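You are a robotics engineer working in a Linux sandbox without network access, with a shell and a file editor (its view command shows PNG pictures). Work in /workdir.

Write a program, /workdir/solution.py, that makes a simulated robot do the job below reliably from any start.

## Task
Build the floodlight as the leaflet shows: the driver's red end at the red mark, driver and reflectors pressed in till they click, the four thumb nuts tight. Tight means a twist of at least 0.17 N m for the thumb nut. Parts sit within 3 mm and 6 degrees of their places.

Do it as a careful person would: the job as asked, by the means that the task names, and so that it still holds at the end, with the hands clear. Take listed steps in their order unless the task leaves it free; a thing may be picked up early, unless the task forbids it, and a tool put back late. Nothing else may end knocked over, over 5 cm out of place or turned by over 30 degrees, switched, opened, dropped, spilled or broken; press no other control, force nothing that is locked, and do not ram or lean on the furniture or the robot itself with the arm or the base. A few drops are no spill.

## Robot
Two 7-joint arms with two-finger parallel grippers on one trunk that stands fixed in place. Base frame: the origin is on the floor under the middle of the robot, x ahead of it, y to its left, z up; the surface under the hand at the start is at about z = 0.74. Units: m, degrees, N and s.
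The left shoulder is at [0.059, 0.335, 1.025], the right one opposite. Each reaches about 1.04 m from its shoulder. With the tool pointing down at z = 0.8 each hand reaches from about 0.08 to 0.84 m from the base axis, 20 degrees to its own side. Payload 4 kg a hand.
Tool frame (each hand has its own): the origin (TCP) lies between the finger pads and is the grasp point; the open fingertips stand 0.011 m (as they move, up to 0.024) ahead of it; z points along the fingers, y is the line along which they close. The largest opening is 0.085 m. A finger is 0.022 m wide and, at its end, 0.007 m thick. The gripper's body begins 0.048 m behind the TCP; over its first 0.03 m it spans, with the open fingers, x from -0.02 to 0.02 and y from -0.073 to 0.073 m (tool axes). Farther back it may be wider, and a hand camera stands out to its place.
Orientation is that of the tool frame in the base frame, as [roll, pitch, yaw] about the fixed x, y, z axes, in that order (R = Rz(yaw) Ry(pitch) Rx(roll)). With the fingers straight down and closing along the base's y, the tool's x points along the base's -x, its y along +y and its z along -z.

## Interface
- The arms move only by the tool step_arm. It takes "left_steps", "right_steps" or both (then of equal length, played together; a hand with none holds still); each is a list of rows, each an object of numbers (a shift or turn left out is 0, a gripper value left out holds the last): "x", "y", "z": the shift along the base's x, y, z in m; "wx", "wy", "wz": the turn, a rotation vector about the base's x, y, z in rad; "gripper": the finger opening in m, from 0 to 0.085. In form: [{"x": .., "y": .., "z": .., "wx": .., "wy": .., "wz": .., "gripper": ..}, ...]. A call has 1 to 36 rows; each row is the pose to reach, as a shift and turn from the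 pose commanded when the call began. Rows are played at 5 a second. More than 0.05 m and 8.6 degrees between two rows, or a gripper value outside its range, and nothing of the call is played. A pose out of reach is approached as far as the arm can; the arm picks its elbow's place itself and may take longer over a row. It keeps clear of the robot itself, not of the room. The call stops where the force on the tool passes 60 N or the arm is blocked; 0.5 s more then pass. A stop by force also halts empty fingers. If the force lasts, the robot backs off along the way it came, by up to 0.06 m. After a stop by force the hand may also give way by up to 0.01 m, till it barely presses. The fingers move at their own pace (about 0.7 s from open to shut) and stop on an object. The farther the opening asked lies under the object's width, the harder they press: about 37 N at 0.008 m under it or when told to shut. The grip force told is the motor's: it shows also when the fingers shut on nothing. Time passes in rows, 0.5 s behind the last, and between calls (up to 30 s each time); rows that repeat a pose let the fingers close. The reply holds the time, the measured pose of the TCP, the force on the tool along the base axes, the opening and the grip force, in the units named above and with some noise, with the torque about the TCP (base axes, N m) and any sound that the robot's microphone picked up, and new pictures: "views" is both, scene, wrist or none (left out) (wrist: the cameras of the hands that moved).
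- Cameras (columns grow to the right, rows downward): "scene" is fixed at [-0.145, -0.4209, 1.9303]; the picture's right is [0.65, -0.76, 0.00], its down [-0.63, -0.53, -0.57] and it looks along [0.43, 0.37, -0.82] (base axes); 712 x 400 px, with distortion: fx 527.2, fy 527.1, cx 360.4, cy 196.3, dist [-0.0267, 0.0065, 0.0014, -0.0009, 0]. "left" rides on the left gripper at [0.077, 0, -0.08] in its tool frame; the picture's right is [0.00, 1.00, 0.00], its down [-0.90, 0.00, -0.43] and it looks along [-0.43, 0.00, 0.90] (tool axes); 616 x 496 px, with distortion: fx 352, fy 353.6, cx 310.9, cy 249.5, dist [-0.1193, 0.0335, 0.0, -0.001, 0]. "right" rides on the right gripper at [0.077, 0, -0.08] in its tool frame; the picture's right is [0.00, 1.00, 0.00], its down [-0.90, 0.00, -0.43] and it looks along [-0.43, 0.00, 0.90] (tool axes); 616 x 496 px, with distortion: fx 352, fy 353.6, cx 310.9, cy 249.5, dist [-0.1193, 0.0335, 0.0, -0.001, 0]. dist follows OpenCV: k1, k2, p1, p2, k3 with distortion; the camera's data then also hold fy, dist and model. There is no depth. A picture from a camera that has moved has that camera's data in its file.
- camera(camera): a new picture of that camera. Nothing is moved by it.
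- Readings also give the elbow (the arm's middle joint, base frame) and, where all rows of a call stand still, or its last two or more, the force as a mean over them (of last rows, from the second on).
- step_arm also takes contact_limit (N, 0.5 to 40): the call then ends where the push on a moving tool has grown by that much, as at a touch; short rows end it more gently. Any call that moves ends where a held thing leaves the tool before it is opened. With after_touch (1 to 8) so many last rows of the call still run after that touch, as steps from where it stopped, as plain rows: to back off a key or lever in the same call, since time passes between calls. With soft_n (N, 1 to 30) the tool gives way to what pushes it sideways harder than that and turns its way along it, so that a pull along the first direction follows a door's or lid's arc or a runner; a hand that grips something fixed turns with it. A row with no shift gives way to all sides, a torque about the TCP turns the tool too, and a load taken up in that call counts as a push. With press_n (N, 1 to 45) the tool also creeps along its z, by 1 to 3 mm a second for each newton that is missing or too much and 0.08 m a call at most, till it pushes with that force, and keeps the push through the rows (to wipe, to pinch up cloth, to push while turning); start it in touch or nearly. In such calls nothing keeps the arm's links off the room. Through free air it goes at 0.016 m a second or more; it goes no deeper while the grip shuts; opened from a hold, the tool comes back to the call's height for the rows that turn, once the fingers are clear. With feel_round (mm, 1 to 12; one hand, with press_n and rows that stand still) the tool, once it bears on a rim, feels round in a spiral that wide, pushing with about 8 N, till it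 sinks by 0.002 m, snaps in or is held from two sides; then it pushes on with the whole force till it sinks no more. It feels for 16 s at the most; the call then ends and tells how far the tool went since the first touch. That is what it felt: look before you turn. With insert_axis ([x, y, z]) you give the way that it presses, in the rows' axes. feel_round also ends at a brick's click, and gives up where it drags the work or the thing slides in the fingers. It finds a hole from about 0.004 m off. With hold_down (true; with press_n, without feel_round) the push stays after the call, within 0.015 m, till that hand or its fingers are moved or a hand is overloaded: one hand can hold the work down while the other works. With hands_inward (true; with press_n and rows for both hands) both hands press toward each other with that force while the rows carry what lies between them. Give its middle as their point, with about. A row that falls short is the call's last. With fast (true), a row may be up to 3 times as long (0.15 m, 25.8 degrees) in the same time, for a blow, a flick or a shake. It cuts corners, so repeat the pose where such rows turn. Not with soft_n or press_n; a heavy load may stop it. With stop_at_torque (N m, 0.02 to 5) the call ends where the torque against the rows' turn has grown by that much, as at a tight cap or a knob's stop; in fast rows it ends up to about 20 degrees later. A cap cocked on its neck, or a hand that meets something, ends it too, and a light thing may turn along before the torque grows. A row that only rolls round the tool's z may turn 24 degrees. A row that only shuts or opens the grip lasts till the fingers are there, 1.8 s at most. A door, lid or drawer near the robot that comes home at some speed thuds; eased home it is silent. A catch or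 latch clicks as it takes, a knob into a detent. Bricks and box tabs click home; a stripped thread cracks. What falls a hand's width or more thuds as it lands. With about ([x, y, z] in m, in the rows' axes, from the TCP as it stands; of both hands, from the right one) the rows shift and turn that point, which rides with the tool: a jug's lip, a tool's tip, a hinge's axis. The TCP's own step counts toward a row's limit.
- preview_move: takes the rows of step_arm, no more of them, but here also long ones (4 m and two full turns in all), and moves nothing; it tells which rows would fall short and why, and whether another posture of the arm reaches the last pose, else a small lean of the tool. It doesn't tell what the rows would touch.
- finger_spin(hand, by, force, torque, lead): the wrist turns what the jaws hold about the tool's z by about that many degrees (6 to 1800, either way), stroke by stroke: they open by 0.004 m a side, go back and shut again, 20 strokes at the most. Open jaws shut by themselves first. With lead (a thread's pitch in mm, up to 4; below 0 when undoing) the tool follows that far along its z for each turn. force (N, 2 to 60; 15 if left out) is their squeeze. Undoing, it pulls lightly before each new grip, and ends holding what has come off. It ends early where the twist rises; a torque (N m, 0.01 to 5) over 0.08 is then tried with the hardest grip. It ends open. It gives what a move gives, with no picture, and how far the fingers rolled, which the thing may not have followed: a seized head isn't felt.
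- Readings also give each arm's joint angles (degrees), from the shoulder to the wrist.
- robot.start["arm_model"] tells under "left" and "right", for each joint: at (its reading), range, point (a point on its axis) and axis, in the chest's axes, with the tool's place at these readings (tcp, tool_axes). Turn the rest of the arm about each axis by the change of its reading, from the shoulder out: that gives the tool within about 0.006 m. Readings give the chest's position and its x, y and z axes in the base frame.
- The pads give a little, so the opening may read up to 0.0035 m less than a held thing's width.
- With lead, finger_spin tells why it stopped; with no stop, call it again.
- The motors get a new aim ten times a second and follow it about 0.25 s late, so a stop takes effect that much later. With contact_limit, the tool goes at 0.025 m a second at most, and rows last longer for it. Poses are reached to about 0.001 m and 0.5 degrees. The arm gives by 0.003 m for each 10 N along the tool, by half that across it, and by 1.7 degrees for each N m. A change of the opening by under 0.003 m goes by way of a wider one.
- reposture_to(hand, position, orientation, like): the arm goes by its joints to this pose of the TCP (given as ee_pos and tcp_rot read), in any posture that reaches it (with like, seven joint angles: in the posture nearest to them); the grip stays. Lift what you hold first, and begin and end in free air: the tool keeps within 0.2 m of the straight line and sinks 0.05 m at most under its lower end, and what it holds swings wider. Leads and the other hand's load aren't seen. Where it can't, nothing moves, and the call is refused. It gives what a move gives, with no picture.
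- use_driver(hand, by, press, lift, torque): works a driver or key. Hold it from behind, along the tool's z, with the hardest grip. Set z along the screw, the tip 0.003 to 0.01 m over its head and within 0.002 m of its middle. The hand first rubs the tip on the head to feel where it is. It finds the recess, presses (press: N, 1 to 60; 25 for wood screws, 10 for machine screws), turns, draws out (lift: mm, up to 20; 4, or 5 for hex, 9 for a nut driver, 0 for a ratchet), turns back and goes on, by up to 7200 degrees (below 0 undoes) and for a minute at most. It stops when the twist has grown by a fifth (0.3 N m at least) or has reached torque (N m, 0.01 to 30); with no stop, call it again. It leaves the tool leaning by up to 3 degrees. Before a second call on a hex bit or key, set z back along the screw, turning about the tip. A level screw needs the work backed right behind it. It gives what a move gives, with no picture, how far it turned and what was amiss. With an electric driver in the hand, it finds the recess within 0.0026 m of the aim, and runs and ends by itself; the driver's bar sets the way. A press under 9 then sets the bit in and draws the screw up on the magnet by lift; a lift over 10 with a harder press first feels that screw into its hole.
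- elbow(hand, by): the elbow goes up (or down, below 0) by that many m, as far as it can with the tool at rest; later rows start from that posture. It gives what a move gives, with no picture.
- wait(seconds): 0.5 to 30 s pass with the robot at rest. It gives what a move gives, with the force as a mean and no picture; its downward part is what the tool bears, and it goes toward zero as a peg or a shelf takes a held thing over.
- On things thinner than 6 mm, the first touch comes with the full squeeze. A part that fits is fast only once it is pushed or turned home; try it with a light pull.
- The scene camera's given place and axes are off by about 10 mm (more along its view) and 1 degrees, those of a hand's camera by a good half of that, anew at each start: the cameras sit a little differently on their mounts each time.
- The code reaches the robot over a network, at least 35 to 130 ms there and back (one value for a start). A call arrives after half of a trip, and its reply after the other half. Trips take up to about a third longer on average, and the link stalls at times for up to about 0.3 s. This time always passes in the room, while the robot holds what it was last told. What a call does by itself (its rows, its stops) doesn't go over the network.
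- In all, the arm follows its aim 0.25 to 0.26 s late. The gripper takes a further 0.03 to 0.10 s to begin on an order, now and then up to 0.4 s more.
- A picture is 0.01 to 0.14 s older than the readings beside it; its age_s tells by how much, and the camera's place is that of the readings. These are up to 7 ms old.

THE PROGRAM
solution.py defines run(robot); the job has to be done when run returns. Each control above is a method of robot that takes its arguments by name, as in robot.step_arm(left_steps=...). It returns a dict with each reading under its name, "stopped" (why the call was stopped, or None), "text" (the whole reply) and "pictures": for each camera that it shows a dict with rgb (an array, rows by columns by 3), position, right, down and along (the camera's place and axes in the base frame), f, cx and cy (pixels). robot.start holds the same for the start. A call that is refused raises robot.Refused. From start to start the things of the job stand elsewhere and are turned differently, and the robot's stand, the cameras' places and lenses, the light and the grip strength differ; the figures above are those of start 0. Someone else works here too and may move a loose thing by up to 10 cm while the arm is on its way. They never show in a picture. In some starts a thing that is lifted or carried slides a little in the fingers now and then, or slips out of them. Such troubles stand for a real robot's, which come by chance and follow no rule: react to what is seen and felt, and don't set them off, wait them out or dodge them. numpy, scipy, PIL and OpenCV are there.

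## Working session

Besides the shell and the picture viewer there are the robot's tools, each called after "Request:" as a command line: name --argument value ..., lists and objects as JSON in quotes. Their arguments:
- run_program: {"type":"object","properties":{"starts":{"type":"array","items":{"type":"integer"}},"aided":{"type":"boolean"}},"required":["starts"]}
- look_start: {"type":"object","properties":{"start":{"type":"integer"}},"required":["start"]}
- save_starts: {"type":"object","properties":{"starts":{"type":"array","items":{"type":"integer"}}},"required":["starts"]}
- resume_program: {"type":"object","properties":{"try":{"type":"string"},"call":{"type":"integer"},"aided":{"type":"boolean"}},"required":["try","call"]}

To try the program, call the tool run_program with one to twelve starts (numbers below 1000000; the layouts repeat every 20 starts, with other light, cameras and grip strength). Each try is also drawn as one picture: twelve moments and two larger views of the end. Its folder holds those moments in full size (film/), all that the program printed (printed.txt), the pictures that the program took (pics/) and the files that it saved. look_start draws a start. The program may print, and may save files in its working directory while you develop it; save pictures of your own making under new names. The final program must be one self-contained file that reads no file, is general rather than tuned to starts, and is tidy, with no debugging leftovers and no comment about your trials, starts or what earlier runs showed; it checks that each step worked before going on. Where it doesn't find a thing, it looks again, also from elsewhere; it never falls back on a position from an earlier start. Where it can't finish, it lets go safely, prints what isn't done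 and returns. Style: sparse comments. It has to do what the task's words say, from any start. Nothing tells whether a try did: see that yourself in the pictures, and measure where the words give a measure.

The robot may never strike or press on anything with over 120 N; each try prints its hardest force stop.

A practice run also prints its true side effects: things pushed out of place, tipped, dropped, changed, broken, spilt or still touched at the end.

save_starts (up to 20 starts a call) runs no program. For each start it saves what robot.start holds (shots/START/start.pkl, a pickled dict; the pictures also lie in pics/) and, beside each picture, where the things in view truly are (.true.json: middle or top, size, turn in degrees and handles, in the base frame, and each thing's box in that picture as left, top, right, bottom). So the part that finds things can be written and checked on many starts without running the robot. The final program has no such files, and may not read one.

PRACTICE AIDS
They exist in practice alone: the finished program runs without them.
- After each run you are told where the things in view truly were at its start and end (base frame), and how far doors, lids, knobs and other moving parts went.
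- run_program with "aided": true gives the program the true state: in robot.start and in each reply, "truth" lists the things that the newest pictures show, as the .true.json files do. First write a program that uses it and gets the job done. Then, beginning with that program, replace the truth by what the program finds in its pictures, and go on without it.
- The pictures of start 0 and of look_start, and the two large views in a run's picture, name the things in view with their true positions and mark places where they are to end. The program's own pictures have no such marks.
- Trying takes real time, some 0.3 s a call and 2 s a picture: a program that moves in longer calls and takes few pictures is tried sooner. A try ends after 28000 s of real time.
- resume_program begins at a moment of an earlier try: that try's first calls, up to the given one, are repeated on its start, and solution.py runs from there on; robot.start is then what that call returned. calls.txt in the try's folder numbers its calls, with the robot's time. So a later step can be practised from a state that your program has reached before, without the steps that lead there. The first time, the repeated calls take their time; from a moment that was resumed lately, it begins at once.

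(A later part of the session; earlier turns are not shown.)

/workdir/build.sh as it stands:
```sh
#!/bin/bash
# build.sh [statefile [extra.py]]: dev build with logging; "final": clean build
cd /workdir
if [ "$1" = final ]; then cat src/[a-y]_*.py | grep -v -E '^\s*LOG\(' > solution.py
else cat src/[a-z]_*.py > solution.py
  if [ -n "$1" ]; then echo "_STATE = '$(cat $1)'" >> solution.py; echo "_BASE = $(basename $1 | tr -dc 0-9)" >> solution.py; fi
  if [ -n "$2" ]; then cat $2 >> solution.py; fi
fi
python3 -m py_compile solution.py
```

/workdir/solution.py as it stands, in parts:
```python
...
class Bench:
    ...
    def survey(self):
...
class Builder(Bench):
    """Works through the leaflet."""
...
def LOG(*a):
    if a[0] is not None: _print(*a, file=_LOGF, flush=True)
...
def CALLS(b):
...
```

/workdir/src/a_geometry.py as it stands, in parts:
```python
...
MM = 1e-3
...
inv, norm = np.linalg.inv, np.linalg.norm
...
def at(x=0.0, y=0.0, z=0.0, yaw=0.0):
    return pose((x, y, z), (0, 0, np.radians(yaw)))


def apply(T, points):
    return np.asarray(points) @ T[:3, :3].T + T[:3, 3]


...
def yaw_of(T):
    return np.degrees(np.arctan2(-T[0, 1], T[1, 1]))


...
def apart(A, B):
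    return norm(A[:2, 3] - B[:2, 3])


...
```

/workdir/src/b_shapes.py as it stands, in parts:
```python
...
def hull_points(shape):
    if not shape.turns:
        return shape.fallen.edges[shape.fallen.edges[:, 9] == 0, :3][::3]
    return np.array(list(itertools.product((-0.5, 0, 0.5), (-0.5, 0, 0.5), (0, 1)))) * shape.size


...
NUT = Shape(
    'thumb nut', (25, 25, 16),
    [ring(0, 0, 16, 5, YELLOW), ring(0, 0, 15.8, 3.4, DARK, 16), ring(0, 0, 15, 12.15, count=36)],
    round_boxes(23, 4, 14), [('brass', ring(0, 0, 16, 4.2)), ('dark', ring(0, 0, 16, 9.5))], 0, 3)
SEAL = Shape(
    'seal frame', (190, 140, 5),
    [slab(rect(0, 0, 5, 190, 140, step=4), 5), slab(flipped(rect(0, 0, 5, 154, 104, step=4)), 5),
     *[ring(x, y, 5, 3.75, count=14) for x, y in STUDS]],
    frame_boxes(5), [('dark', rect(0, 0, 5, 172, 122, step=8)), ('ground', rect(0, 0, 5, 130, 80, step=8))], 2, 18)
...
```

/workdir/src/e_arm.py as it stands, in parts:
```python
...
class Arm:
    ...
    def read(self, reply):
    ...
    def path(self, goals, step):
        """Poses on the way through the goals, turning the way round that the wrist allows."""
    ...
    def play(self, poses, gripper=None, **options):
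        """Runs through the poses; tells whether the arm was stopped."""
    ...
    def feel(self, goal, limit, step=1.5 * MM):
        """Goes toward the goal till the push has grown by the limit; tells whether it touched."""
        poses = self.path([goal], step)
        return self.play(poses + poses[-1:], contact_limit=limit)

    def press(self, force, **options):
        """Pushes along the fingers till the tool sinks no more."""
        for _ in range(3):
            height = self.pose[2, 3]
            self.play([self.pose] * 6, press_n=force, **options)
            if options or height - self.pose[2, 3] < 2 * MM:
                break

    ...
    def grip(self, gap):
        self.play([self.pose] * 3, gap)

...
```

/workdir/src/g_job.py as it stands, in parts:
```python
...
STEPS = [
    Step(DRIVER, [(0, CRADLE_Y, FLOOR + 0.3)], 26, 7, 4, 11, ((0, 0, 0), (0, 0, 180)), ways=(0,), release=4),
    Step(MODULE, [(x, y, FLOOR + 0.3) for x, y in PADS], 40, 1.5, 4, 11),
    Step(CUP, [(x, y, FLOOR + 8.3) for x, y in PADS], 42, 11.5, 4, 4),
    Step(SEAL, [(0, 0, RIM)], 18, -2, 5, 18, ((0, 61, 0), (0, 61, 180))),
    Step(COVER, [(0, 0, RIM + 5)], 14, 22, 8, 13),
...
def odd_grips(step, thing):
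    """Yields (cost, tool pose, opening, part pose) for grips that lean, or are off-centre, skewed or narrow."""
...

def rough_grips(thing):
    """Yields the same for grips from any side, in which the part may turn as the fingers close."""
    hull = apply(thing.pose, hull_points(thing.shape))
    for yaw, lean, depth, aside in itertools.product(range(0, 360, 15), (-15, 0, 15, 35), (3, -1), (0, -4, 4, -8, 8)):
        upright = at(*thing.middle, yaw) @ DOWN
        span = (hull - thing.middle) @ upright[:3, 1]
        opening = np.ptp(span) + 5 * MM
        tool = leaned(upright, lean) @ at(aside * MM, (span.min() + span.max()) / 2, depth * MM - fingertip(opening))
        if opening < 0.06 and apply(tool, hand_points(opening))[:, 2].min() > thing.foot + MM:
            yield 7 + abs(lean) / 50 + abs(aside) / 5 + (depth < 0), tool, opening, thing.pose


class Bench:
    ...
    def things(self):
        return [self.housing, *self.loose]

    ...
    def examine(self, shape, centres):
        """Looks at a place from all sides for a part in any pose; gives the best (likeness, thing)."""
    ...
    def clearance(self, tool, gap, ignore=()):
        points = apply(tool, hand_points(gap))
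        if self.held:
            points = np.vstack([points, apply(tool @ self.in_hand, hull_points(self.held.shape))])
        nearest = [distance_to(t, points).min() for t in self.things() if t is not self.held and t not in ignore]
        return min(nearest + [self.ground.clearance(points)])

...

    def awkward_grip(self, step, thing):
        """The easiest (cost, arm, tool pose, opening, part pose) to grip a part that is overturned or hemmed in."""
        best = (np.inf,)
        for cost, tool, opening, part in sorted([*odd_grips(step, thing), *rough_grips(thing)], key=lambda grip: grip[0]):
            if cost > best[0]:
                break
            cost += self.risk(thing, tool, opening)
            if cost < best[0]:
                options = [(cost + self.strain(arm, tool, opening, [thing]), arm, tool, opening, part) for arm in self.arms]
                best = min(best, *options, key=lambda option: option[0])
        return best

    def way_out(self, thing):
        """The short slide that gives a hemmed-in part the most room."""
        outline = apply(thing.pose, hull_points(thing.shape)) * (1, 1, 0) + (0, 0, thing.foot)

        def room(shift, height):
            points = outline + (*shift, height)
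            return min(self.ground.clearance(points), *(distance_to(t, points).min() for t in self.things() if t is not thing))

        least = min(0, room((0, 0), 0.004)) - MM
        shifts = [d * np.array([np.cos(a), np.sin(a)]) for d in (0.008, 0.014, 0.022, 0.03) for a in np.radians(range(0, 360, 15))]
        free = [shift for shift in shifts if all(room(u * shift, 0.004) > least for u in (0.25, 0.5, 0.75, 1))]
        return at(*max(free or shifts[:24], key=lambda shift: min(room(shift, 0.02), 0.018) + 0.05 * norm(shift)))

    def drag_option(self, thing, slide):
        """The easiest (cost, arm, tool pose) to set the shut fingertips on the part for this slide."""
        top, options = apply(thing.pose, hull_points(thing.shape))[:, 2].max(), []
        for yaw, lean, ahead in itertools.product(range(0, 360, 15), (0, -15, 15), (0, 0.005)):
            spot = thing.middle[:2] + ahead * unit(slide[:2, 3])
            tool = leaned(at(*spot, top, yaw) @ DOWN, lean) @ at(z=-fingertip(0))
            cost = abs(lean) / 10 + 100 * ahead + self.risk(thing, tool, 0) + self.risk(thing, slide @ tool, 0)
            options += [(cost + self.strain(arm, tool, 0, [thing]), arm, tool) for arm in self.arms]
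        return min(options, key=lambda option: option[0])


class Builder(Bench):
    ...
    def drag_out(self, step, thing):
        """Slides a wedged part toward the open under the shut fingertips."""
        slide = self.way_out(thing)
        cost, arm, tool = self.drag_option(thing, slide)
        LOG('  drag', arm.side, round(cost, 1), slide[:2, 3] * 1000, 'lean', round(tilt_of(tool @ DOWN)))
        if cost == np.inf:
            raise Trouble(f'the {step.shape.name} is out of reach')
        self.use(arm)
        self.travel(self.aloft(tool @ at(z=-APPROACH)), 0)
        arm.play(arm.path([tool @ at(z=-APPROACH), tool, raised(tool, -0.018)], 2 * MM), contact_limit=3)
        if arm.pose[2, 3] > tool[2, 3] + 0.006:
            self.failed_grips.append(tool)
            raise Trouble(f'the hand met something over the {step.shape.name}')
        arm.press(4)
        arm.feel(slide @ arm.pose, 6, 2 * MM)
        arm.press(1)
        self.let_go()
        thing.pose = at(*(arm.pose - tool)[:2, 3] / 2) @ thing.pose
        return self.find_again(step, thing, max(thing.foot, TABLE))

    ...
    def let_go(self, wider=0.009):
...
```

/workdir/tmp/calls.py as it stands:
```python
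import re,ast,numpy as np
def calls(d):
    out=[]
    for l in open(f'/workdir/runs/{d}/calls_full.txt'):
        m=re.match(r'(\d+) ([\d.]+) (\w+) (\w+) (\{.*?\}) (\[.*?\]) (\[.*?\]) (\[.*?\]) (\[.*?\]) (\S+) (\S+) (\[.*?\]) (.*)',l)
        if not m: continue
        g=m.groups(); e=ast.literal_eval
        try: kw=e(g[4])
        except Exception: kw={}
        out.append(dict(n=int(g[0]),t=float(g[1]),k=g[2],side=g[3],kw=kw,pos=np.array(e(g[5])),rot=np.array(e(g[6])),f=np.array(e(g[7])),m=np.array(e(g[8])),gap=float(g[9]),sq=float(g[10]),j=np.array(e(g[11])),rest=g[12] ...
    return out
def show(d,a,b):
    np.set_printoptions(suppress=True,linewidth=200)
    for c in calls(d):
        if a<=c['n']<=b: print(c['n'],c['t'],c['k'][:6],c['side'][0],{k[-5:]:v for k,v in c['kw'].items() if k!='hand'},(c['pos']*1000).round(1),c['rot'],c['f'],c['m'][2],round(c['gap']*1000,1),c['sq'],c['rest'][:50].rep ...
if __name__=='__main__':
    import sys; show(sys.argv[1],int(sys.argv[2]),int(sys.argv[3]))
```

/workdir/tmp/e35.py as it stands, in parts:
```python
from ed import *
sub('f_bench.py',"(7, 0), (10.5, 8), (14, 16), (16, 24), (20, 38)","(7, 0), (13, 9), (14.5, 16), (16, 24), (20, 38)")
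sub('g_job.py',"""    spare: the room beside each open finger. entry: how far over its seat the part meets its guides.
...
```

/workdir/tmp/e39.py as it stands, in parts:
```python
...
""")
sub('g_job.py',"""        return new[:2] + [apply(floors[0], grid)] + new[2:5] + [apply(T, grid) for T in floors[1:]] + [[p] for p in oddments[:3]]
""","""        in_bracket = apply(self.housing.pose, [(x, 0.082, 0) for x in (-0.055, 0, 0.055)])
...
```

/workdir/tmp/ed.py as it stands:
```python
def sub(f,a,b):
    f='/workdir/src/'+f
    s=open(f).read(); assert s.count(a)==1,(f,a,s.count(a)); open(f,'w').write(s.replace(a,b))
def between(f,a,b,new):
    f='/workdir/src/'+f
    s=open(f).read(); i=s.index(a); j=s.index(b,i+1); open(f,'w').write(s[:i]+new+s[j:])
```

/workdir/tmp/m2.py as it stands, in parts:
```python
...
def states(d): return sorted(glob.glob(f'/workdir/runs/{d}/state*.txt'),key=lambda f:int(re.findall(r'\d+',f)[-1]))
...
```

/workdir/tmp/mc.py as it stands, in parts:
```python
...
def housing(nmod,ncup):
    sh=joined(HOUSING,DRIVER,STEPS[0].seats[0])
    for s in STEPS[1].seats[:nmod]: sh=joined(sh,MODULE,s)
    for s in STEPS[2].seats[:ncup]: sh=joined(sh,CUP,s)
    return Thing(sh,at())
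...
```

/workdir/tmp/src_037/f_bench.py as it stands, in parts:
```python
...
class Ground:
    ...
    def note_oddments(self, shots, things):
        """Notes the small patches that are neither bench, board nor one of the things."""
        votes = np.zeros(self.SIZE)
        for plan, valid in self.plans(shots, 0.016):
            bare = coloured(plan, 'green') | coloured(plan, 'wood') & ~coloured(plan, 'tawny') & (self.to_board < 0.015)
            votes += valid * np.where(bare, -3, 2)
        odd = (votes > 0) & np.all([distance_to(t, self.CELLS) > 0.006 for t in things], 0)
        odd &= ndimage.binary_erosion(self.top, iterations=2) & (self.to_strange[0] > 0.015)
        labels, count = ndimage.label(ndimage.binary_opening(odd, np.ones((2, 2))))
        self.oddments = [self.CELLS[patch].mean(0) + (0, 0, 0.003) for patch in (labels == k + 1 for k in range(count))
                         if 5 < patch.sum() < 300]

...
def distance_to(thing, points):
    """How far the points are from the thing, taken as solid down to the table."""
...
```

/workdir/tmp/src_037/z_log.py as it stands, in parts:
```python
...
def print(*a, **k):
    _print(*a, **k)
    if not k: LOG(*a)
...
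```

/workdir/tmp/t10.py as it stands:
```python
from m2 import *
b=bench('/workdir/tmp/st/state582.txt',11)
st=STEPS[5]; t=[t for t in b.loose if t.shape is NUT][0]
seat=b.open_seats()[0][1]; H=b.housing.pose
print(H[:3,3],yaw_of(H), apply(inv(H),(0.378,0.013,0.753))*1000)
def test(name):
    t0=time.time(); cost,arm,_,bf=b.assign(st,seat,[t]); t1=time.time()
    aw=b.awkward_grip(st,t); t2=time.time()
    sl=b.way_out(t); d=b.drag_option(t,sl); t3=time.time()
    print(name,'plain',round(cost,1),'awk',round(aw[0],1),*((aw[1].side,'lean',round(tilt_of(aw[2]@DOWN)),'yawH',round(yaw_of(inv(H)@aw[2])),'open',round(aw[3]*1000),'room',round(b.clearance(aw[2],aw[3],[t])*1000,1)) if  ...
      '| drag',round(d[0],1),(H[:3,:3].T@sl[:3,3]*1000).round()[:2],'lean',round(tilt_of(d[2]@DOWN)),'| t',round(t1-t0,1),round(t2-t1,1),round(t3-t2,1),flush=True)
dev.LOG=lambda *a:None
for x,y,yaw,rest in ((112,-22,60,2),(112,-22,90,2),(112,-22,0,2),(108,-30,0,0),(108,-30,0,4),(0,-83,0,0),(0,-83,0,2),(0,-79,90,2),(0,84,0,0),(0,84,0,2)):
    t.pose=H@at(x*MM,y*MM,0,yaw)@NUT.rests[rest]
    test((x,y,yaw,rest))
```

```bash
cd /workdir/tmp; cat > e40.py <<'EOF'
from ed import *
sub('g_job.py',"def rough_grips(thing):","def rough_grips(thing, yaws):")
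sub('g_job.py',"itertools.product(range(0, 360, 15), (-15, 0, 15, 35), (3, -1), (0, -4, 4, -8, 8)):","itertools.product(yaws, (-15, 0, 15, 35), (3, -1), (0, -2, 2, -4, 4, -8, 8)):")
sub('g_job.py',"""        best = (np.inf,)
        for cost, tool, opening, part in sorted([*odd_grips(step, thing), *rough_grips(thing)], key=lambda grip: grip[0]):
""","""        best, grips = (np.inf,), [*odd_grips(step, thing), *rough_grips(thing, self.yaws())]
        for cost, tool, opening, part in sorted(grips, key=lambda grip: grip[0]):
""")
sub('g_job.py',"""    def awkward_grip(self""",'''    def yaws(self):
        """Directions all round, among them those of the housing's walls."""
        return yaw_of(self.housing.pose) + np.arange(0, 360, 15)

    def awkward_grip(self''')
between('g_job.py',"    def way_out(self","    def drag_option",'''    def way_out(self, thing):
        """The short slide that gives a hemmed-in part the most room."""
        outline = np.vstack([thing.middle, apply(thing.pose, hull_points(thing.shape))]) * (1, 1, 0) + (0, 0, thing.foot)

        def room(points):
            return min(self.ground.clearance(points), *(distance_to(t, points).min() for t in self.things() if t is not thing))

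        def free(shift, points):
            return all(room(points + u * shift) > min(room(points), thing.shape.radius) - MM for u in np.arange(1, 9) / 8)

        shifts = [apply(at(yaw=yaw), (length, 0, 0)) for length in (0.008, 0.014, 0.022, 0.03) for yaw in self.yaws()]
        shifts = [shift for shift in shifts if free(shift, outline[:1] + (0, 0, 0.004))] or shifts[:24]
        return at(*max(shifts, key=lambda shift: min(room(outline + shift + (0, 0, 0.02)), 0.018) + 0.05 * norm(shift)))

''')
sub('g_job.py',"itertools.product(range(0, 360, 15), (0, -15, 15), (0, 0.005))","itertools.product(self.yaws(), (0, -15, 15), (0, 0.005))")
EOF
python3 e40.py; sed -i 's/(0,84,0,0),(0,84,0,2))/(0,82.5,0,0),(0,82.5,0,2),(10,80,90,2),(70,85,90,2),(-80,83,90,2))/' t10.py; python3 t10.py; grep -n spin ../runs/037_start91/calls.txt | tail -3; grep -v camera ../runs/037_start91/calls.txt | awk '$1>800 && $1<900' | awk '{printf "%s:%s(%s) ", $1,substr($4,1,4),$2}'
```

```text
[0.39 0.12 0.74] -88.16279030492433 [109.44 -15.25  13.22]
(112, -22, 60, 2) plain inf awk 10.4 left lean 0 yawH 165 open 25 room 5.8 | drag 2.0 [  4. -14.] lean 0 | t 0.0 9.1 2.3
(112, -22, 90, 2) plain inf awk 10.4 left lean 0 yawH 165 open 25 room 5.8 | drag 2.0 [ 4. -7.] lean 0 | t 0.0 11.0 1.7
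(112, -22, 0, 2) plain inf awk 5.5 left lean 40 yawH 180 open 33 room 0.7 | drag 2.0 [  4. -14.] lean 0 | t 0.0 2.1 1.7
(108, -30, 0, 0) plain 17.3 awk 13.9 right lean 0 yawH 0 open 33 room -0.7 | drag 2.1 [8. 2.] lean 0 | t 1.1 21.5 2.3
(108, -30, 0, 4) plain inf awk 19.9 right lean 0 yawH 0 open 33 room -0.7 | drag 2.1 [8. 2.] lean 0 | t 0.0 10.8 1.7
(0, -83, 0, 0) plain 16.3 awk 1.7 right lean 15 yawH 80 open 33 room 5.3 | drag 1.5 [-21. -21.] lean 0 | t 1.1 5.5 1.7
(0, -83, 0, 2) plain inf awk 9.1 right lean 15 yawH 90 open 21 room 5.5 | drag 1.5 [-21. -21.] lean 0 | t 0.0 7.7 1.7
(0, -79, 90, 2) plain inf awk 4.4 right lean 15 yawH 90 open 33 room 3.2 | drag 2.9 [-21. -21.] lean 0 | t 0.0 1.7 1.7
(0, 82.5, 0, 0) plain 19.7 awk 11.4 right lean 0 yawH 90 open 29 room 1.1 | drag 13.1 [30. -0.] lean 0 | t 1.1 19.4 1.6
(0, 82.5, 0, 2) plain inf awk 10.4 right lean 0 yawH 90 open 21 room 1.1 | drag 4.1 [30. -0.] lean 0 | t 0.0 8.5 1.6
(10, 80, 90, 2) plain inf awk 7.8 right lean 0 yawH 90 open 33 room 0.6 | drag 13.8 [8. 2.] lean 0 | t 0.0 3.7 1.7
(70, 85, 90, 2) plain inf awk 14.9 right lean 20 yawH 90 open 33 room -0.1 | drag 13.6 [-8. -2.] lean 0 | t 0.0 8.7 1.9
(-80, 83, 90, 2) plain inf awk 22.8 left lean 20 yawH -90 open 29 room -2.3 | drag 24.2 [8. 2.] lean 0 | t 0.0 8.2 1.5
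877:877 2332.6 s finger_spin
880:880 2405.6 s finger_spin
886:886 2458.5 s finger_spin
801:step(2046.4) 802:step(2051.8) 803:step(2066.2) 804:step(2070.4) 805:step(2075.5) 806:step(2076.9) 807:step(2079.1) 808:step(2082.0) 809:step(2089.8) 810:step(2091.0) 811:repo(2094.3) 812:step(2099.5) 814:step(2104.0) 816:step(2108.4) 818:step(2112.9) 820:step(2119.2) 822:step(2130.6) 823:step(2134.4) 825:step(2140.6) 826:step(2141.8) 827:step(2143.0) 828:step(2144.3) 829:step(2149.7) 830:step(2159.1) 831:step(2163.1) 832:step(2168.6) 833:step(2170.2) 834:step(2172.4) 835:step(2175.2) 836:step(2181.4) 838:step(2185.9) 840:step(2190.4) 842:step(2194.8) 844:step(2201.1) 846:step(2215.3) 847:step(2223.2) 849:step(2225.6) 851:step(2229.2) 852:step(2233.4) 853:step(2234.6) 855:step(2238.4) 856:step(2239.6) 857:step(2240.9) 858:step(2242.1) 859:step(2243.5) 860:step(2248.9) 862:step(2254.2) 864:step(2256.1) 866:step(2257.4) 867:step(2258.6) 868:step(2259.7) 870:step(2261.0) 871:step(2262.2) 872:step(2264.5) 873:step(2266.2) 874:step(2267.6) 875:step(2269.4) 876:step(2271.2) 877:fing(2332.6) 879:step(2333.9) 880:fing(2405.6) 882:step(2406.9) 883:step(2408.1) 884:step(2409.2) 885:step(2410.4) 886:fing(2458.5) 888:step(2459.8) 889:step(2461.4) 890:step(2462.6) 891:step(2463.9) 892:step(2465.0) 893:step(2466.2) 894:step(2467.4) 895:step(2468.6) 896:step(2470.5) 897:step(2471.7) 898:step(2472.8) 899:step(2474.0) 
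```

```bash
cd /workdir; awk '$1>=898 && $1<966' runs/037_start91/calls.txt | awk '{printf "%s:%s(%s) ", $1,substr($4,1,4),$2}'; cat > tmp/x_surv.py <<'EOF'
def _b(self):
    self.survey()
    LOG(CALLS(self))
Builder.build = _b
EOF
./build.sh; cat tmp/x_surv.py >> solution.py
```

```text
898:step(2472.8) 899:step(2474.0) 900:step(2476.2) 901:step(2478.3) 902:step(2480.3) 903:came(2480.4) 904:step(2489.6) 905:step(2497.6) 906:step(2501.8) 907:step(2503.0) 908:step(2504.2) 909:came(2504.2) 910:step(2508.5) 911:wait(2510.1) 912:step(2512.3) 913:step(2515.1) 914:step(2517.6) 915:repo(2521.0) 916:came(2521.1) 917:repo(2523.9) 918:came(2523.9) 919:repo(2526.6) 920:came(2526.6) 921:repo(2529.2) 922:came(2529.3) 923:repo(2531.4) 924:came(2531.5) 925:repo(2533.6) 926:came(2533.7) 927:step(2537.9) 928:step(2539.6) 929:repo(2541.7) 930:came(2541.8) 931:repo(2544.3) 932:came(2544.4) 933:repo(2547.3) 934:came(2547.4) 935:repo(2549.7) 936:came(2549.8) 937:repo(2551.8) 938:came(2551.9) 939:repo(2553.8) 940:came(2553.9) 941:step(2568.1) 942:came(2568.1) 943:step(2572.5) 944:came(2572.6) 945:step(2577.0) 946:came(2577.0) 947:step(2581.4) 948:came(2581.5) 949:step(2587.7) 950:came(2587.8) 951:step(2608.7) 952:repo(2611.9) 953:step(2618.9) 954:step(2622.4) 955:step(2623.6) 956:step(2624.8) 957:came(2624.9) 958:step(2629.6) 959:wait(2631.2) 960:step(2633.3) 961:step(2635.9) 962:step(2638.5) 963:repo(2641.5) 964:came(2641.6) 965:repo(2644.3) 
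```

Request:
run_program --starts '[91]'

```text
start 91: the program ran to its end; ended at 177 s after 58 calls; force stops 0; side effects: none; picture: runs/038_start91/film.png
truly, at the start (base frame, m): floodlight housing middle [0.404, 0.124, 0.772], turned -88.0 degrees; led module middle [0.445, -0.043, 0.759], turned -90.0 degrees; led module middle [0.445, -0.115, 0.759], turned -90.0 degrees; led module middle [0.445, -0.187, 0.759], turned -90.0 degrees; seal frame middle [0.316, 0.421, 0.76], turned -94.0 degrees; glazed cover middle [0.479, 0.41, 0.778], turned -94.0 degrees; led driver middle [0.504, -0.066, 0.758], turned -85.0 degrees; reflector cup middle [0.266, -0.29, 0.749], turned -2.0 degrees; reflector cup middle [0.27, 0.051, 0.749], turned 5.0 degrees; reflector cup middle [0.381, -0.266, 0.749], turned -9.0 degrees; thumb nut middle [0.392, -0.047, 0.754], turned -27.0 degrees; thumb nut middle [0.342, -0.092, 0.754], turned -53.0 degrees; thumb nut middle [0.4, -0.165, 0.754], turned 89.0 degrees; thumb nut middle [0.462, -0.324, 0.748], turned 12.0 degrees; address label middle [0.545, -0.395, 0.815], turned -90.0 degrees; label feeder middle [0.571, -0.395, 0.777], turned -90.0 degrees
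truly, at the end (base frame, m): floodlight housing middle [0.404, 0.124, 0.772], turned -88.0 degrees; led module middle [0.445, -0.043, 0.759], turned -90.0 degrees; seal frame middle [0.316, 0.421, 0.76], turned -94.0 degrees; glazed cover middle [0.479, 0.41, 0.778], turned -94.0 degrees; led driver middle [0.504, -0.066, 0.758], turned -85.0 degrees; reflector cup middle [0.27, 0.051, 0.749], turned 5.0 degrees; thumb nut middle [0.392, -0.047, 0.754], turned -27.0 degrees; thumb nut middle [0.342, -0.092, 0.754], turned -53.0 degrees; red banana plug middle [0.469, -0.71, 0.746], turned 0.0 degrees; floodlight cover board middle [0.391, 0.416, 0.749], turned -94.0 degrees; red banana plug middle [0.511, -0.71, 0.746], turned 0.0 degrees; red patch lead middle [0.49, -0.823, 0.742]; blue tape gun middle [0.614, -0.554, 0.769], turned 0.0 degrees
Not done: driver, LED module, LED module, LED module, reflector, reflector, reflector, seal frame, cover, thumb nut, thumb nut, thumb nut, thumb nut.
```

```bash
cd /workdir/tmp; cat > t12.py <<'EOF'
from m2 import *
s=pickle.loads(zlib.decompress(base64.b64decode(open(states('038_start91')[0]).read())))
names={id(v):k for k,v in dev.__dict__.items() if isinstance(v,Shape)}
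s['built']=[(names[id(st.shape)],seat) for st in STEPS for seat in st.seats][:-1]
s['loose']=[]
open('st/state903.txt','w').write(base64.b64encode(zlib.compress(pickle.dumps(s))).decode())
print([n for n,_ in s['built']], np.round(s['blemishes'],3), apply(inv(s['H']),np.array(s['blemishes']))*1000)
EOF
python3 t12.py; cat > x_arm.py <<'EOF'
_restore0 = _restore
def _restore(b):
    _restore0(b)
    b.arm = max(b.arms, key=lambda a: apart(a.pose, a.rest))
EOF
cd ..; ./build.sh tmp/st/state903.txt tmp/x_arm.py
```

```text
['DRIVER', 'MODULE', 'MODULE', 'MODULE', 'CUP', 'CUP', 'CUP', 'SEAL', 'COVER', 'NUT', 'NUT', 'NUT'] [[ 0.2   0.09  0.74]
 [ 0.2   0.33  0.74]
 [ 0.53 -0.49  0.74]
 [ 0.56 -0.82  0.74]
 [ 0.6  -0.82  0.74]
 [ 0.73 -0.72  0.74]
 [ 0.76  0.47  0.74]
 [ 0.75 -0.6   0.74]
 [ 0.78 -0.67  0.74]
 [ 0.87 -0.83  0.74]
 [ 0.98 -0.6   0.74]
 [ 0.98 -0.41  0.74]
 [ 0.98 -0.22  0.74]] [[  24.42 -194.12    3.53]
 [-214.04 -186.75    3.28]
 [ 621.22  125.82    4.5 ]
 [ 943.77  140.1     4.86]
 [ 947.58  181.09    4.9 ]
 [ 857.21  321.92    4.95]
 [-331.69  379.86    3.73]
 [ 735.69  343.32    4.84]
 [ 804.01  366.05    4.93]
 [ 962.44  449.6     5.19]
 [ 744.63  569.86    5.08]
 [ 549.8   579.19    4.88]
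 [ 359.28  584.62    4.68]]
```

Request:
resume_program --try "037_start91" --call 903

```text
start 91: the program ran to its end; ended at 3115 s after 183 calls; force stops 0; side effects: none; picture: runs/039_start91/film.png
truly, at the start (base frame, m): floodlight housing middle [0.404, 0.124, 0.772], turned -88.0 degrees; led module middle [0.445, -0.043, 0.759], turned -90.0 degrees; led module middle [0.445, -0.115, 0.759], turned -90.0 degrees; led module middle [0.445, -0.187, 0.759], turned -90.0 degrees; seal frame middle [0.316, 0.421, 0.76], turned -94.0 degrees; glazed cover middle [0.479, 0.41, 0.778], turned -94.0 degrees; led driver middle [0.504, -0.066, 0.758], turned -85.0 degrees; reflector cup middle [0.266, -0.29, 0.749], turned -2.0 degrees; reflector cup middle [0.27, 0.051, 0.749], turned 5.0 degrees; reflector cup middle [0.381, -0.266, 0.749], turned -9.0 degrees; thumb nut middle [0.392, -0.047, 0.754], turned -27.0 degrees; thumb nut middle [0.342, -0.092, 0.754], turned -53.0 degrees; thumb nut middle [0.4, -0.165, 0.754], turned 89.0 degrees; thumb nut middle [0.462, -0.324, 0.748], turned 12.0 degrees; address label middle [0.545, -0.395, 0.815], turned -90.0 degrees; label feeder middle [0.571, -0.395, 0.777], turned -90.0 degrees
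truly, at the end (base frame, m): floodlight housing middle [0.404, 0.124, 0.772], turned -88.0 degrees; led module middle [0.369, 0.072, 0.763], turned -88.0 degrees; led module middle [0.366, 0.172, 0.763], turned 93.0 degrees; led module middle [0.368, 0.122, 0.763], turned -88.0 degrees; seal frame middle [0.389, 0.123, 0.788], turned -88.0 degrees; glazed cover middle [0.389, 0.124, 0.811], turned -88.0 degrees; led driver middle [0.425, 0.125, 0.77], turned -88.0 degrees; reflector cup middle [0.366, 0.172, 0.776], turned 47.0 degrees; reflector cup middle [0.369, 0.072, 0.776], turned 51.0 degrees; reflector cup middle [0.368, 0.122, 0.776], turned 8.0 degrees; thumb nut middle [0.332, 0.035, 0.805], turned 5.0 degrees; thumb nut middle [0.454, 0.04, 0.805], turned -4.0 degrees; thumb nut middle [0.325, 0.207, 0.805], turned 120.0 degrees; thumb nut middle [0.447, 0.211, 0.805], turned -5.0 degrees; red banana plug middle [0.469, -0.71, 0.746], turned 0.0 degrees; floodlight cover board middle [0.391, 0.416, 0.749], turned -94.0 degrees
Looking again: no thumb nut is to be seen.
Looking again: the left hand lost its part.
A thumb nut is tight at 0.26 N m.
The floodlight is built.
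```

```bash
cd /workdir; grep -v -E "cand|stage" runs/039_start91/log.txt | cut -c1-230 | head -70
```

```text
Looking again: no thumb nut is to be seen.
  housing 0.77 3401 [-0.2  0.4  0.1  0.2  0.8 11.8]
stock [('hou', 390, 124, 739)] 2
  doubtful [] oddments [[0.19, 0.38], [0.2, 0.25], [0.2, 0.32], [0.26, -0.11], [0.37, 0.01], [0.47, 0.11], [0.54, -0.5], [0.56, -0.81], [0.6, -0.82], [0.74, -0.72], [0.76, 0.47], [0.75, -0.6], [0.78, -0.67], [0.86, -0.83], [0.97, 
  examined [470. 108. 753.] [13, 14, 15, 16, 17] 0.27 (93, array([476.2,  77.1, 754.3]), '')
  examined [374.  10. 753.] [18, 19, 20, 21, 22] 1.07 (90, array([378. ,  13.1, 751.7]), '')
thumb nut left inf call 956
  turning left 11.13 lean 0 (np.float64(1.8354484320179025), 2) waist [-7.2 -1.3 24.6] open 0.027 room 0.0035
  before 0.75 [ 0.7  0.6 -0.4 -0.  -3.5  0.7]
  gap 0.016 23.9 [-0.9 -0.8  0.2]
  set down 0.05 [366.1 -30.6 757.9]
  examined [371.9 -36.3 753. ] [24, 25, 26, 27, 28] 0.93 (90, array([374. , -28.5, 757.9]), '')
thumb nut left inf call 981
  turning left 2.33 lean 32 (np.float64(57.67717611189422), 0) waist [ 4.   0.  21.7] open 0.033 room 0.0073
  before 0.9 [ 0.7  0.9  0.9 -1.2 -1.4  2.6]
  gap 0.024 24.0 [ 0.4  0.3 -0.2]
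  set down 1.73 [ 372. -100.  746.]
  !! 993 stopped in row 17 (left hand): the held thing left the tool; the commanded pose is now the measured one ['stopped in row 17 (left hand): the held thing left the tool; the commanded pose is now the measured one']
Looking again: the left hand lost its part.
  housing 0.75 2178 [-0.1  0.3  0.5  0.1  0.2  2.2]
stock [('hou', 390, 124, 740), ('thu', 409, -99, 746)] 2
  doubtful [] oddments [[0.2, 0.18], [0.2, 0.37], [0.24, 0.42], [0.26, -0.13], [0.34, 0.23], [0.42, 0.23], [0.51, -0.58], [0.47, 0.2], [0.47, 0.13], [0.49, 0.19], [0.55, -0.83], [0.59, -0.83], [0.6, -0.49], [0.73, -0.72], [0.76, -
thumb nut left 0.03 call 1023
  grasp cost 0.03 wind 119 room 0.063
  seen 0.9 137 [ 409.2 -101.6  745.8] 0.0 tilt 2.7 
  grasp cost 0.03 wind 119 room 0.065
  before 0.87 [ 0.8 -0.1 -0.  -6.8  5.2  0. ]
  gap 0.0246 24.2 [-0.1  0.  -0.1]
  held 45 0.83 [ 0.6 -0.3  0.  -0.   0.   0. ] 
  held 46 0.82 [-0.  -0.  -0.  -0.2  0.  -0. ] 
  housing 0.69 233 [-0.1  0.1 -0.1  0.1 -0.1  1.5]
  held 47 0.85 [ 0.  -0.  -0.  -0.2  0.1  0. ] 
  housing 0.74 152 [ 0.1  0.2 -0.1  0.1 -0.1 -1.7]
  held 48 0.89 [-0.  -0.   0.  -0.3 -0.1  0. ] 
  housing 0.84 145 [-0.3  0.1 -0.1  0.1 -0.  -0.3]
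  thread True
  housing 0.51 249 [ 0.6 -0.3  0.   0.3  0.1  1.2]
  spun False 0.91 [ 0.1 -0.2  3.6  1.9  8.5 -0. ] [ -0.3  -0.2  -5.   -5.7 -16.6   0. ] 
  housing 0.52 238 [ 0.3 -0.1  0.  -0.   0.1 -3.5]
  spun False 0.91 [ 0.1 -0.3  1.  -0.9  5.3 -0. ] [ 0.1 -0.6 -0.3 -7.5  7.7 -0. ] 
  !! 1065 the twist at the wrist rose to the torque asked for ['fingers rolled: 361.0', 'strokes: 5', 'stopped: the twist at the wrist rose to the torque asked for']
  housing 0.85 212 [-0.5 -0.2 -0.2  0.2 -0.2 -1.5]
  spun True 0.82 [-0.2 -0.   0.  -7.1 -8.   0. ] [ 0.5  0.1 -1.  -1.2 -6.2  0. ] 
  twists [0.27, 0.26, 0.2, 0.17, 0.17, 0.13, 0.11, 0.04, -0.02, 0.13] 23.6
A thumb nut is tight at 0.26 N m.
  housing 0.72 326 [ 0.1  0.2  0.1  0.4  0.1 -0.5]
  seated 0.89 68 [ 0.1  0.1 -0.6 -3.1 -6.4  0. ] 
The floodlight is built.
```

```bash
cd /workdir/tmp; cat > e41.py <<'EOF'
from ed import *
sub('f_bench.py',"odd = (votes > 0) & np.all([distance_to(t, self.CELLS) > 0.006 for t in things], 0)",
"""covered = [distance_to(t, self.CELLS) < 0.007 for t in things]
        odd = (votes > 0) & ~np.any([c if t.shape is SEAL else ndimage.binary_fill_holes(c) for t, c in zip(things, covered)], 0)""")
EOF
python3 e41.py; cat x_arm.py > x_drag.py; cat >> x_drag.py <<'EOF'
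def _b(self):
    self.survey()
    step = STEPS[5]
    self.housing.pose = self.housing.pose @ at(-.0002, .0004, 0, .68)
    self.let_go()
    _, t = self.examine(NUT, [np.array([.374, .01, .743])])
    self.loose.append(t)
    for k in range(3):
        LOG('in H', apply(inv(self.housing.pose), t.middle) * 1000, 'awk', self.awkward_grip(step, t)[0])
        t = self.drag_out(step, t)
    LOG('in H', apply(inv(self.housing.pose), t.middle) * 1000, 'awk', self.awkward_grip(step, t)[0])
Builder.build = _b
EOF
cd ..; ./build.sh tmp/st/state903.txt tmp/x_drag.py
```

```text
(no output)
```

Request:
resume_program --try "037_start91" --call 903

```text
start 91: the program ran to its end; ended at 2807 s after 77 calls; force stops 0; side effects: none; picture: runs/040_start91/film.png
truly, at the start (base frame, m): floodlight housing middle [0.404, 0.124, 0.772], turned -88.0 degrees; led module middle [0.445, -0.043, 0.759], turned -90.0 degrees; led module middle [0.445, -0.115, 0.759], turned -90.0 degrees; led module middle [0.445, -0.187, 0.759], turned -90.0 degrees; seal frame middle [0.316, 0.421, 0.76], turned -94.0 degrees; glazed cover middle [0.479, 0.41, 0.778], turned -94.0 degrees; led driver middle [0.504, -0.066, 0.758], turned -85.0 degrees; reflector cup middle [0.266, -0.29, 0.749], turned -2.0 degrees; reflector cup middle [0.27, 0.051, 0.749], turned 5.0 degrees; reflector cup middle [0.381, -0.266, 0.749], turned -9.0 degrees; thumb nut middle [0.392, -0.047, 0.754], turned -27.0 degrees; thumb nut middle [0.342, -0.092, 0.754], turned -53.0 degrees; thumb nut middle [0.4, -0.165, 0.754], turned 89.0 degrees; thumb nut middle [0.462, -0.324, 0.748], turned 12.0 degrees; address label middle [0.545, -0.395, 0.815], turned -90.0 degrees; label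 feeder middle [0.571, -0.395, 0.777], turned -90.0 degrees
truly, at the end (base frame, m): floodlight housing middle [0.404, 0.124, 0.772], turned -88.0 degrees; led module middle [0.37, 0.073, 0.763], turned -87.0 degrees; led module middle [0.366, 0.173, 0.763], turned 94.0 degrees; led module middle [0.368, 0.122, 0.763], turned -87.0 degrees; seal frame middle [0.39, 0.123, 0.788], turned -87.0 degrees; glazed cover middle [0.39, 0.124, 0.811], turned -87.0 degrees; led driver middle [0.426, 0.125, 0.77], turned -88.0 degrees; reflector cup middle [0.366, 0.173, 0.776], turned 47.0 degrees; reflector cup middle [0.37, 0.073, 0.776], turned 52.0 degrees; reflector cup middle [0.368, 0.122, 0.776], turned 8.0 degrees; thumb nut middle [0.363, 0.014, 0.748], turned 160.0 degrees; thumb nut middle [0.454, 0.04, 0.805], turned -4.0 degrees; thumb nut middle [0.325, 0.207, 0.805], turned 120.0 degrees; thumb nut middle [0.447, 0.212, 0.805], turned -5.0 degrees; red banana plug middle [0.469, -0.71, 0.746], turned 0.0 degrees; floodlight cover board middle [0.391, 0.416, 0.749], turned -94.0 degrees
Not done: thumb nut.
```

```bash
cd /workdir; grep -v -E "cand|stage" runs/040_start91/log.txt | cut -c1-230 | head -40; python3 tmp/calls.py 040_start91 915 945 | cut -c1-200
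```

```text
  examined [374.  10. 753.] [1, 2, 3, 4, 5] 0.77 (91, array([378. ,  13.2, 756.1]), '')
in H [109.8 -16.1  16.9] awk 10.163952635365764
  drag left 3.4 [-28.6  -8.9] lean 0
  examined [364.    8.7 754.1] [6, 7, 8, 9, 10] 1.17 (29, array([365.6,  15.2, 749.8]), '')
in H [107.3 -28.5  10.6] awk 16.05753296078048
  drag right 2.4 [ 0.3 -8. ] lean 0
  examined [365.6  14.9 750. ] [11, 12, 13, 14, 15] 1.09 (16, array([364. ,  15.3, 749.5]), '')
in H [107.1 -30.1  10.3] awk 14.846411802304367
  drag right 2.0 [ 0.3 -8. ] lean 0
  examined [364.9  11.1 750. ] [16, 17, 18, 19, 20] 1.03 (11, array([364.1,  12.5, 747.6]), '')
in H [110.  -30.1   8.4] awk 5.21291480996508
Not done: thumb nut.
916 2509.1 step_a l {'steps': 27} [374.2  18.9 873.9] [-180.     0.1  -96.2] [ 0.4 -0.3 -0.4] 0.01 33.4 0.0 
918 2530.1 step_a l {'steps': 7} [372.5  13.2 869.4] [ 179.7   -0.2 -102.7] [-0.3  0.1 -0.8] 0.03 0.0 19.6 
919 2537.8 step_a l {'steps': 36, 'limit': 3} [373.1  11.6 827.3] [-179.8    0.  -102.7] [-0.1 -0.2  1.1] -0.01 0.0 19.6 
920 2545.7 step_a l {'steps': 36, 'limit': 3} [373.4  11.5 787.9] [-179.9    0.  -102.7] [1.1 0.4 0.2] 0.0 0.0 20.1 stopped in row 36 (left hand): the force on the to
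921 2547.4 step_a l {'steps': 6, 'ess_n': 4} [373.4  11.5 787.9] [-179.8    0.1 -102.7] [-0.5  1.1  5. ] 0.02 0.0 19.6 
922 2551.2 step_a l {'steps': 16, 'limit': 6} [345.7   2.8 785.8] [-179.8    0.  -102.7] [ 0.1  0.  -0.8] 0.02 0.0 19.5 
923 2553.0 step_a l {'steps': 6, 'ess_n': 1} [345.9   2.8 783.4] [-179.9    0.  -102.7] [ 0.5 -0.5 -0.2] -0.01 0.0 19.0 
924 2554.8 step_a l {'steps': 6, 'ess_n': 1} [345.8   3.  781.6] [-179.9    0.  -102.7] [0.4 0.2 0.5] -0.03 0.0 19.3 
925 2556.9 step_a l {'steps': 8} [346.    2.3 800.8] [-179.8    0.  -102.7] [0.5 0.  0.4] 0.03 0.0 19.2 
926 2559.5 step_a l {'steps': 10} [345.1   3.1 869.2] [-179.8    0.  -102.7] [-0.1  0.2  0.6] 0.04 0.0 20.0 
927 2564.3 step_a l {'steps': 21} [341.3  23.2 880.5] [179.8  15.1 147.7] [0.7 0.2 0.5] 0.02 0.0 19.1 
929 2568.8 step_a l {'steps': 19} [394.6  49.1 874.9] [ 179.9  -20.1 -127.4] [0.5 1.2 0.8] 0.0 0.0 18.9 
931 2573.3 step_a l {'steps': 19} [352.7  17.3 864.6] [-179.8   -0.1  -37.2] [ 0.6 -0.2  0.6] 0.03 0.0 19.5 
933 2577.8 step_a l {'steps': 19} [376.9  24.5 883.3] [-179.9   11.7   52.8] [ 0.1 -0.6  0.9] 0.0 0.0 19.2 
935 2583.8 step_a l {'steps': 27} [365.3  20.  874.8] [-179.9    0.4  -97. ] [0.8 0.2 0.7] -0.01 0.0 19.7 
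937 2619.2 step_a l {'steps': 28} [ 320.2  594.5 1059.5] [179.8  -0.1 -75.1] [-0.4  0.2  0.6] -0.01 0.0 19.3 
938 2625.9 step_a r {'steps': 29} [366.4   9.8 867.3] [-179.9    0.1  107.1] [-0.3 -0.2  0.6] 0.03 0.0 17.0 
939 2633.7 step_a r {'steps': 36, 'limit': 3} [366.6   8.5 827.1] [-180.     0.   107.5] [-0.8  0.  -0.5] 0.03 0.0 17.2 
940 2641.6 step_a r {'steps': 36, 'limit': 3} [366.2   9.7 786.6] [-180.     0.   107.5] [ 0.9 -0.1 -1.2] -0.02 0.0 16.6 stopped in row 36 (right hand): the force on the t
941 2643.4 step_a r {'steps': 6, 'ess_n': 4} [366.4   9.6 784.7] [179.9  -0.2 107.5] [-0.7  0.7  2.7] 0.02 0.0 17.4 
942 2644.5 step_a r {'steps': 6, 'limit': 6} [366.3   8.4 783.3] [-180.     0.   107.5] [-0.2 -0.2 -0.1] 0.02 0.0 16.7 stopped in row 3 (right hand): the force on the to
943 2646.3 step_a r {'steps': 6, 'ess_n': 1} [367.    9.  782.9] [-180.     0.   107.5] [ 0.4 -0.7 -0.4] 0.0 0.0 16.7 
944 2648.5 step_a r {'steps': 8} [366.9   8.4 803.5] [179.9   0.  107.5] [0.2 0.  0.4] -0.05 0.0 16.9 
945 2651.0 step_a r {'steps': 10} [366.4   9.  869.3] [179.9   0.  107.5] [-0.4 -0.1  0.2] -0.01 0.0 17.4 
```

```bash
cd /workdir/tmp; cat > e42.py <<'EOF'
from ed import *
sub('g_job.py',"""        arm.feel(slide @ arm.pose, 6, 2 * MM)
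        arm.press(1)
""","""        arm.play(arm.path([slide @ arm.pose], 2 * MM), press_n=4, soft_n=6)
""")
sub('g_job.py',"for length in (0.008, 0.014, 0.022, 0.03) for yaw","for length in (0.01, 0.016, 0.024, 0.035, 0.05) for yaw")
sub('g_job.py',"for u in np.arange(1, 9) / 8)","for u in np.linspace(0.1, 1, 10))")
EOF
python3 e42.py; sed -i 's/range(3)/range(2)/' x_drag.py; cd ..; ./build.sh tmp/st/state903.txt tmp/x_drag.py
```

```text
(no output)
```

Request:
resume_program --try "037_start91" --call 903

```text
start 91: the program ran to its end; ended at 2704 s after 54 calls; force stops 0; side effects: none; picture: runs/041_start91/film.png
truly, at the start (base frame, m): floodlight housing middle [0.404, 0.124, 0.772], turned -88.0 degrees; led module middle [0.445, -0.043, 0.759], turned -90.0 degrees; led module middle [0.445, -0.115, 0.759], turned -90.0 degrees; led module middle [0.445, -0.187, 0.759], turned -90.0 degrees; seal frame middle [0.316, 0.421, 0.76], turned -94.0 degrees; glazed cover middle [0.479, 0.41, 0.778], turned -94.0 degrees; led driver middle [0.504, -0.066, 0.758], turned -85.0 degrees; reflector cup middle [0.266, -0.29, 0.749], turned -2.0 degrees; reflector cup middle [0.27, 0.051, 0.749], turned 5.0 degrees; reflector cup middle [0.381, -0.266, 0.749], turned -9.0 degrees; thumb nut middle [0.392, -0.047, 0.754], turned -27.0 degrees; thumb nut middle [0.342, -0.092, 0.754], turned -53.0 degrees; thumb nut middle [0.4, -0.165, 0.754], turned 89.0 degrees; thumb nut middle [0.462, -0.324, 0.748], turned 12.0 degrees; address label middle [0.545, -0.395, 0.815], turned -90.0 degrees; label feeder middle [0.571, -0.395, 0.777], turned -90.0 degrees
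truly, at the end (base frame, m): floodlight housing middle [0.404, 0.125, 0.772], turned -88.0 degrees; led module middle [0.369, 0.074, 0.763], turned -88.0 degrees; led module middle [0.366, 0.174, 0.763], turned 93.0 degrees; led module middle [0.368, 0.123, 0.763], turned -88.0 degrees; seal frame middle [0.389, 0.124, 0.788], turned -88.0 degrees; glazed cover middle [0.389, 0.125, 0.811], turned -88.0 degrees; led driver middle [0.425, 0.125, 0.77], turned -88.0 degrees; reflector cup middle [0.366, 0.174, 0.776], turned 47.0 degrees; reflector cup middle [0.369, 0.074, 0.776], turned 51.0 degrees; reflector cup middle [0.368, 0.123, 0.776], turned 8.0 degrees; thumb nut middle [0.369, 0.007, 0.753], turned -149.0 degrees; thumb nut middle [0.453, 0.04, 0.805], turned -5.0 degrees; thumb nut middle [0.326, 0.208, 0.805], turned 120.0 degrees; thumb nut middle [0.447, 0.212, 0.805], turned -5.0 degrees; red banana plug middle [0.469, -0.71, 0.746], turned 0.0 degrees; floodlight cover board middle [0.391, 0.416, 0.749], turned -94.0 degrees
Not done: thumb nut.
```

```bash
cd /workdir; grep -v -E "cand|stage" runs/041_start91/log.txt | cut -c1-230 | head -40; python3 tmp/calls.py 041_start91 915 945 | cut -c1-200 | grep -E "ess_n|limit"
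```

```text
  examined [374.  10. 753.] [1, 2, 3, 4, 5] 1.01 (90, array([377.9,  13.1, 751.8]), '')
in H [109.9 -16.3  12.6] awk 11.11979158720755
  drag left 3.9 [-33.4 -10.4] lean 15
  examined [361.7  10.8 750. ] [6, 7, 8, 9, 10] 1.05 (89, array([374.8,   9.5, 752.2]), '')
in H [113.3 -19.5  13. ] awk 10.17793080994242
  drag right 2.3 [-50.  -2.] lean 0
  examined [349.8   8.1 750.1] [11, 12, 13, 14, 15] 0.9 (85, array([368.4,   6.8, 751.8]), '')
in H [115.8 -26.1  12.7] awk 9.73060668679603
Not done: thumb nut.
919 2542.6 step_a l {'steps': 36, 'limit': 3} [369.5  -2.9 828.8] [ 179.7   14.8 -102.7] [-0.1 -0.2  1.1] -0.01 0.0 19.6 
920 2550.4 step_a l {'steps': 36, 'limit': 3} [372.1   6.2 787.3] [ 179.6   14.8 -102.7] [0.1 0.2 0. ] 0.02 0.0 19.0 
921 2551.8 step_a l {'steps': 17, 'limit': 3} [372.1   6.  786.8] [ 179.6   14.8 -102.7] [0.4 0.  0.2] 0.01 0.0 19.6 stopped in row 4 (left hand): the force on the too
922 2553.5 step_a l {'steps': 6, 'ess_n': 4} [371.5   6.1 786.8] [ 180.    14.7 -102.6] [ 0.7 -0.4  4.2] -0.04 0.0 20.1 
923 2557.7 step_a l {'steps': 18, 'ess_n': 4, 'oft_n': 6} [339.3   0.6 768.3] [ 179.8   14.8 -102.7] [0.7 0.4 0.9] 0.06 0.0 19.5 
938 2626.1 step_a r {'steps': 36, 'limit': 3} [371.8   8.2 826.7] [180.    0.  107.2] [-0.4  0.8 -0.3] 0.02 0.0 16.7 
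939 2633.8 step_a r {'steps': 36, 'limit': 3} [371.    9.2 788. ] [180.    0.  107.2] [-0.9 -0.1 -0.1] 0.03 0.0 17.2 stopped in row 36 (right hand): the force on the t
940 2635.6 step_a r {'steps': 6, 'ess_n': 4} [371.4   9.3 788.1] [180.    0.  107.2] [-0.4  0.1  3. ] 0.0 0.0 13.6 
941 2641.4 step_a r {'steps': 26, 'ess_n': 4, 'oft_n': 6} [321.3   5.5 765.4] [179.9  -0.1 107.3] [ 2.3 -3.3  1.5] -0.08 0.0 17.0 
```

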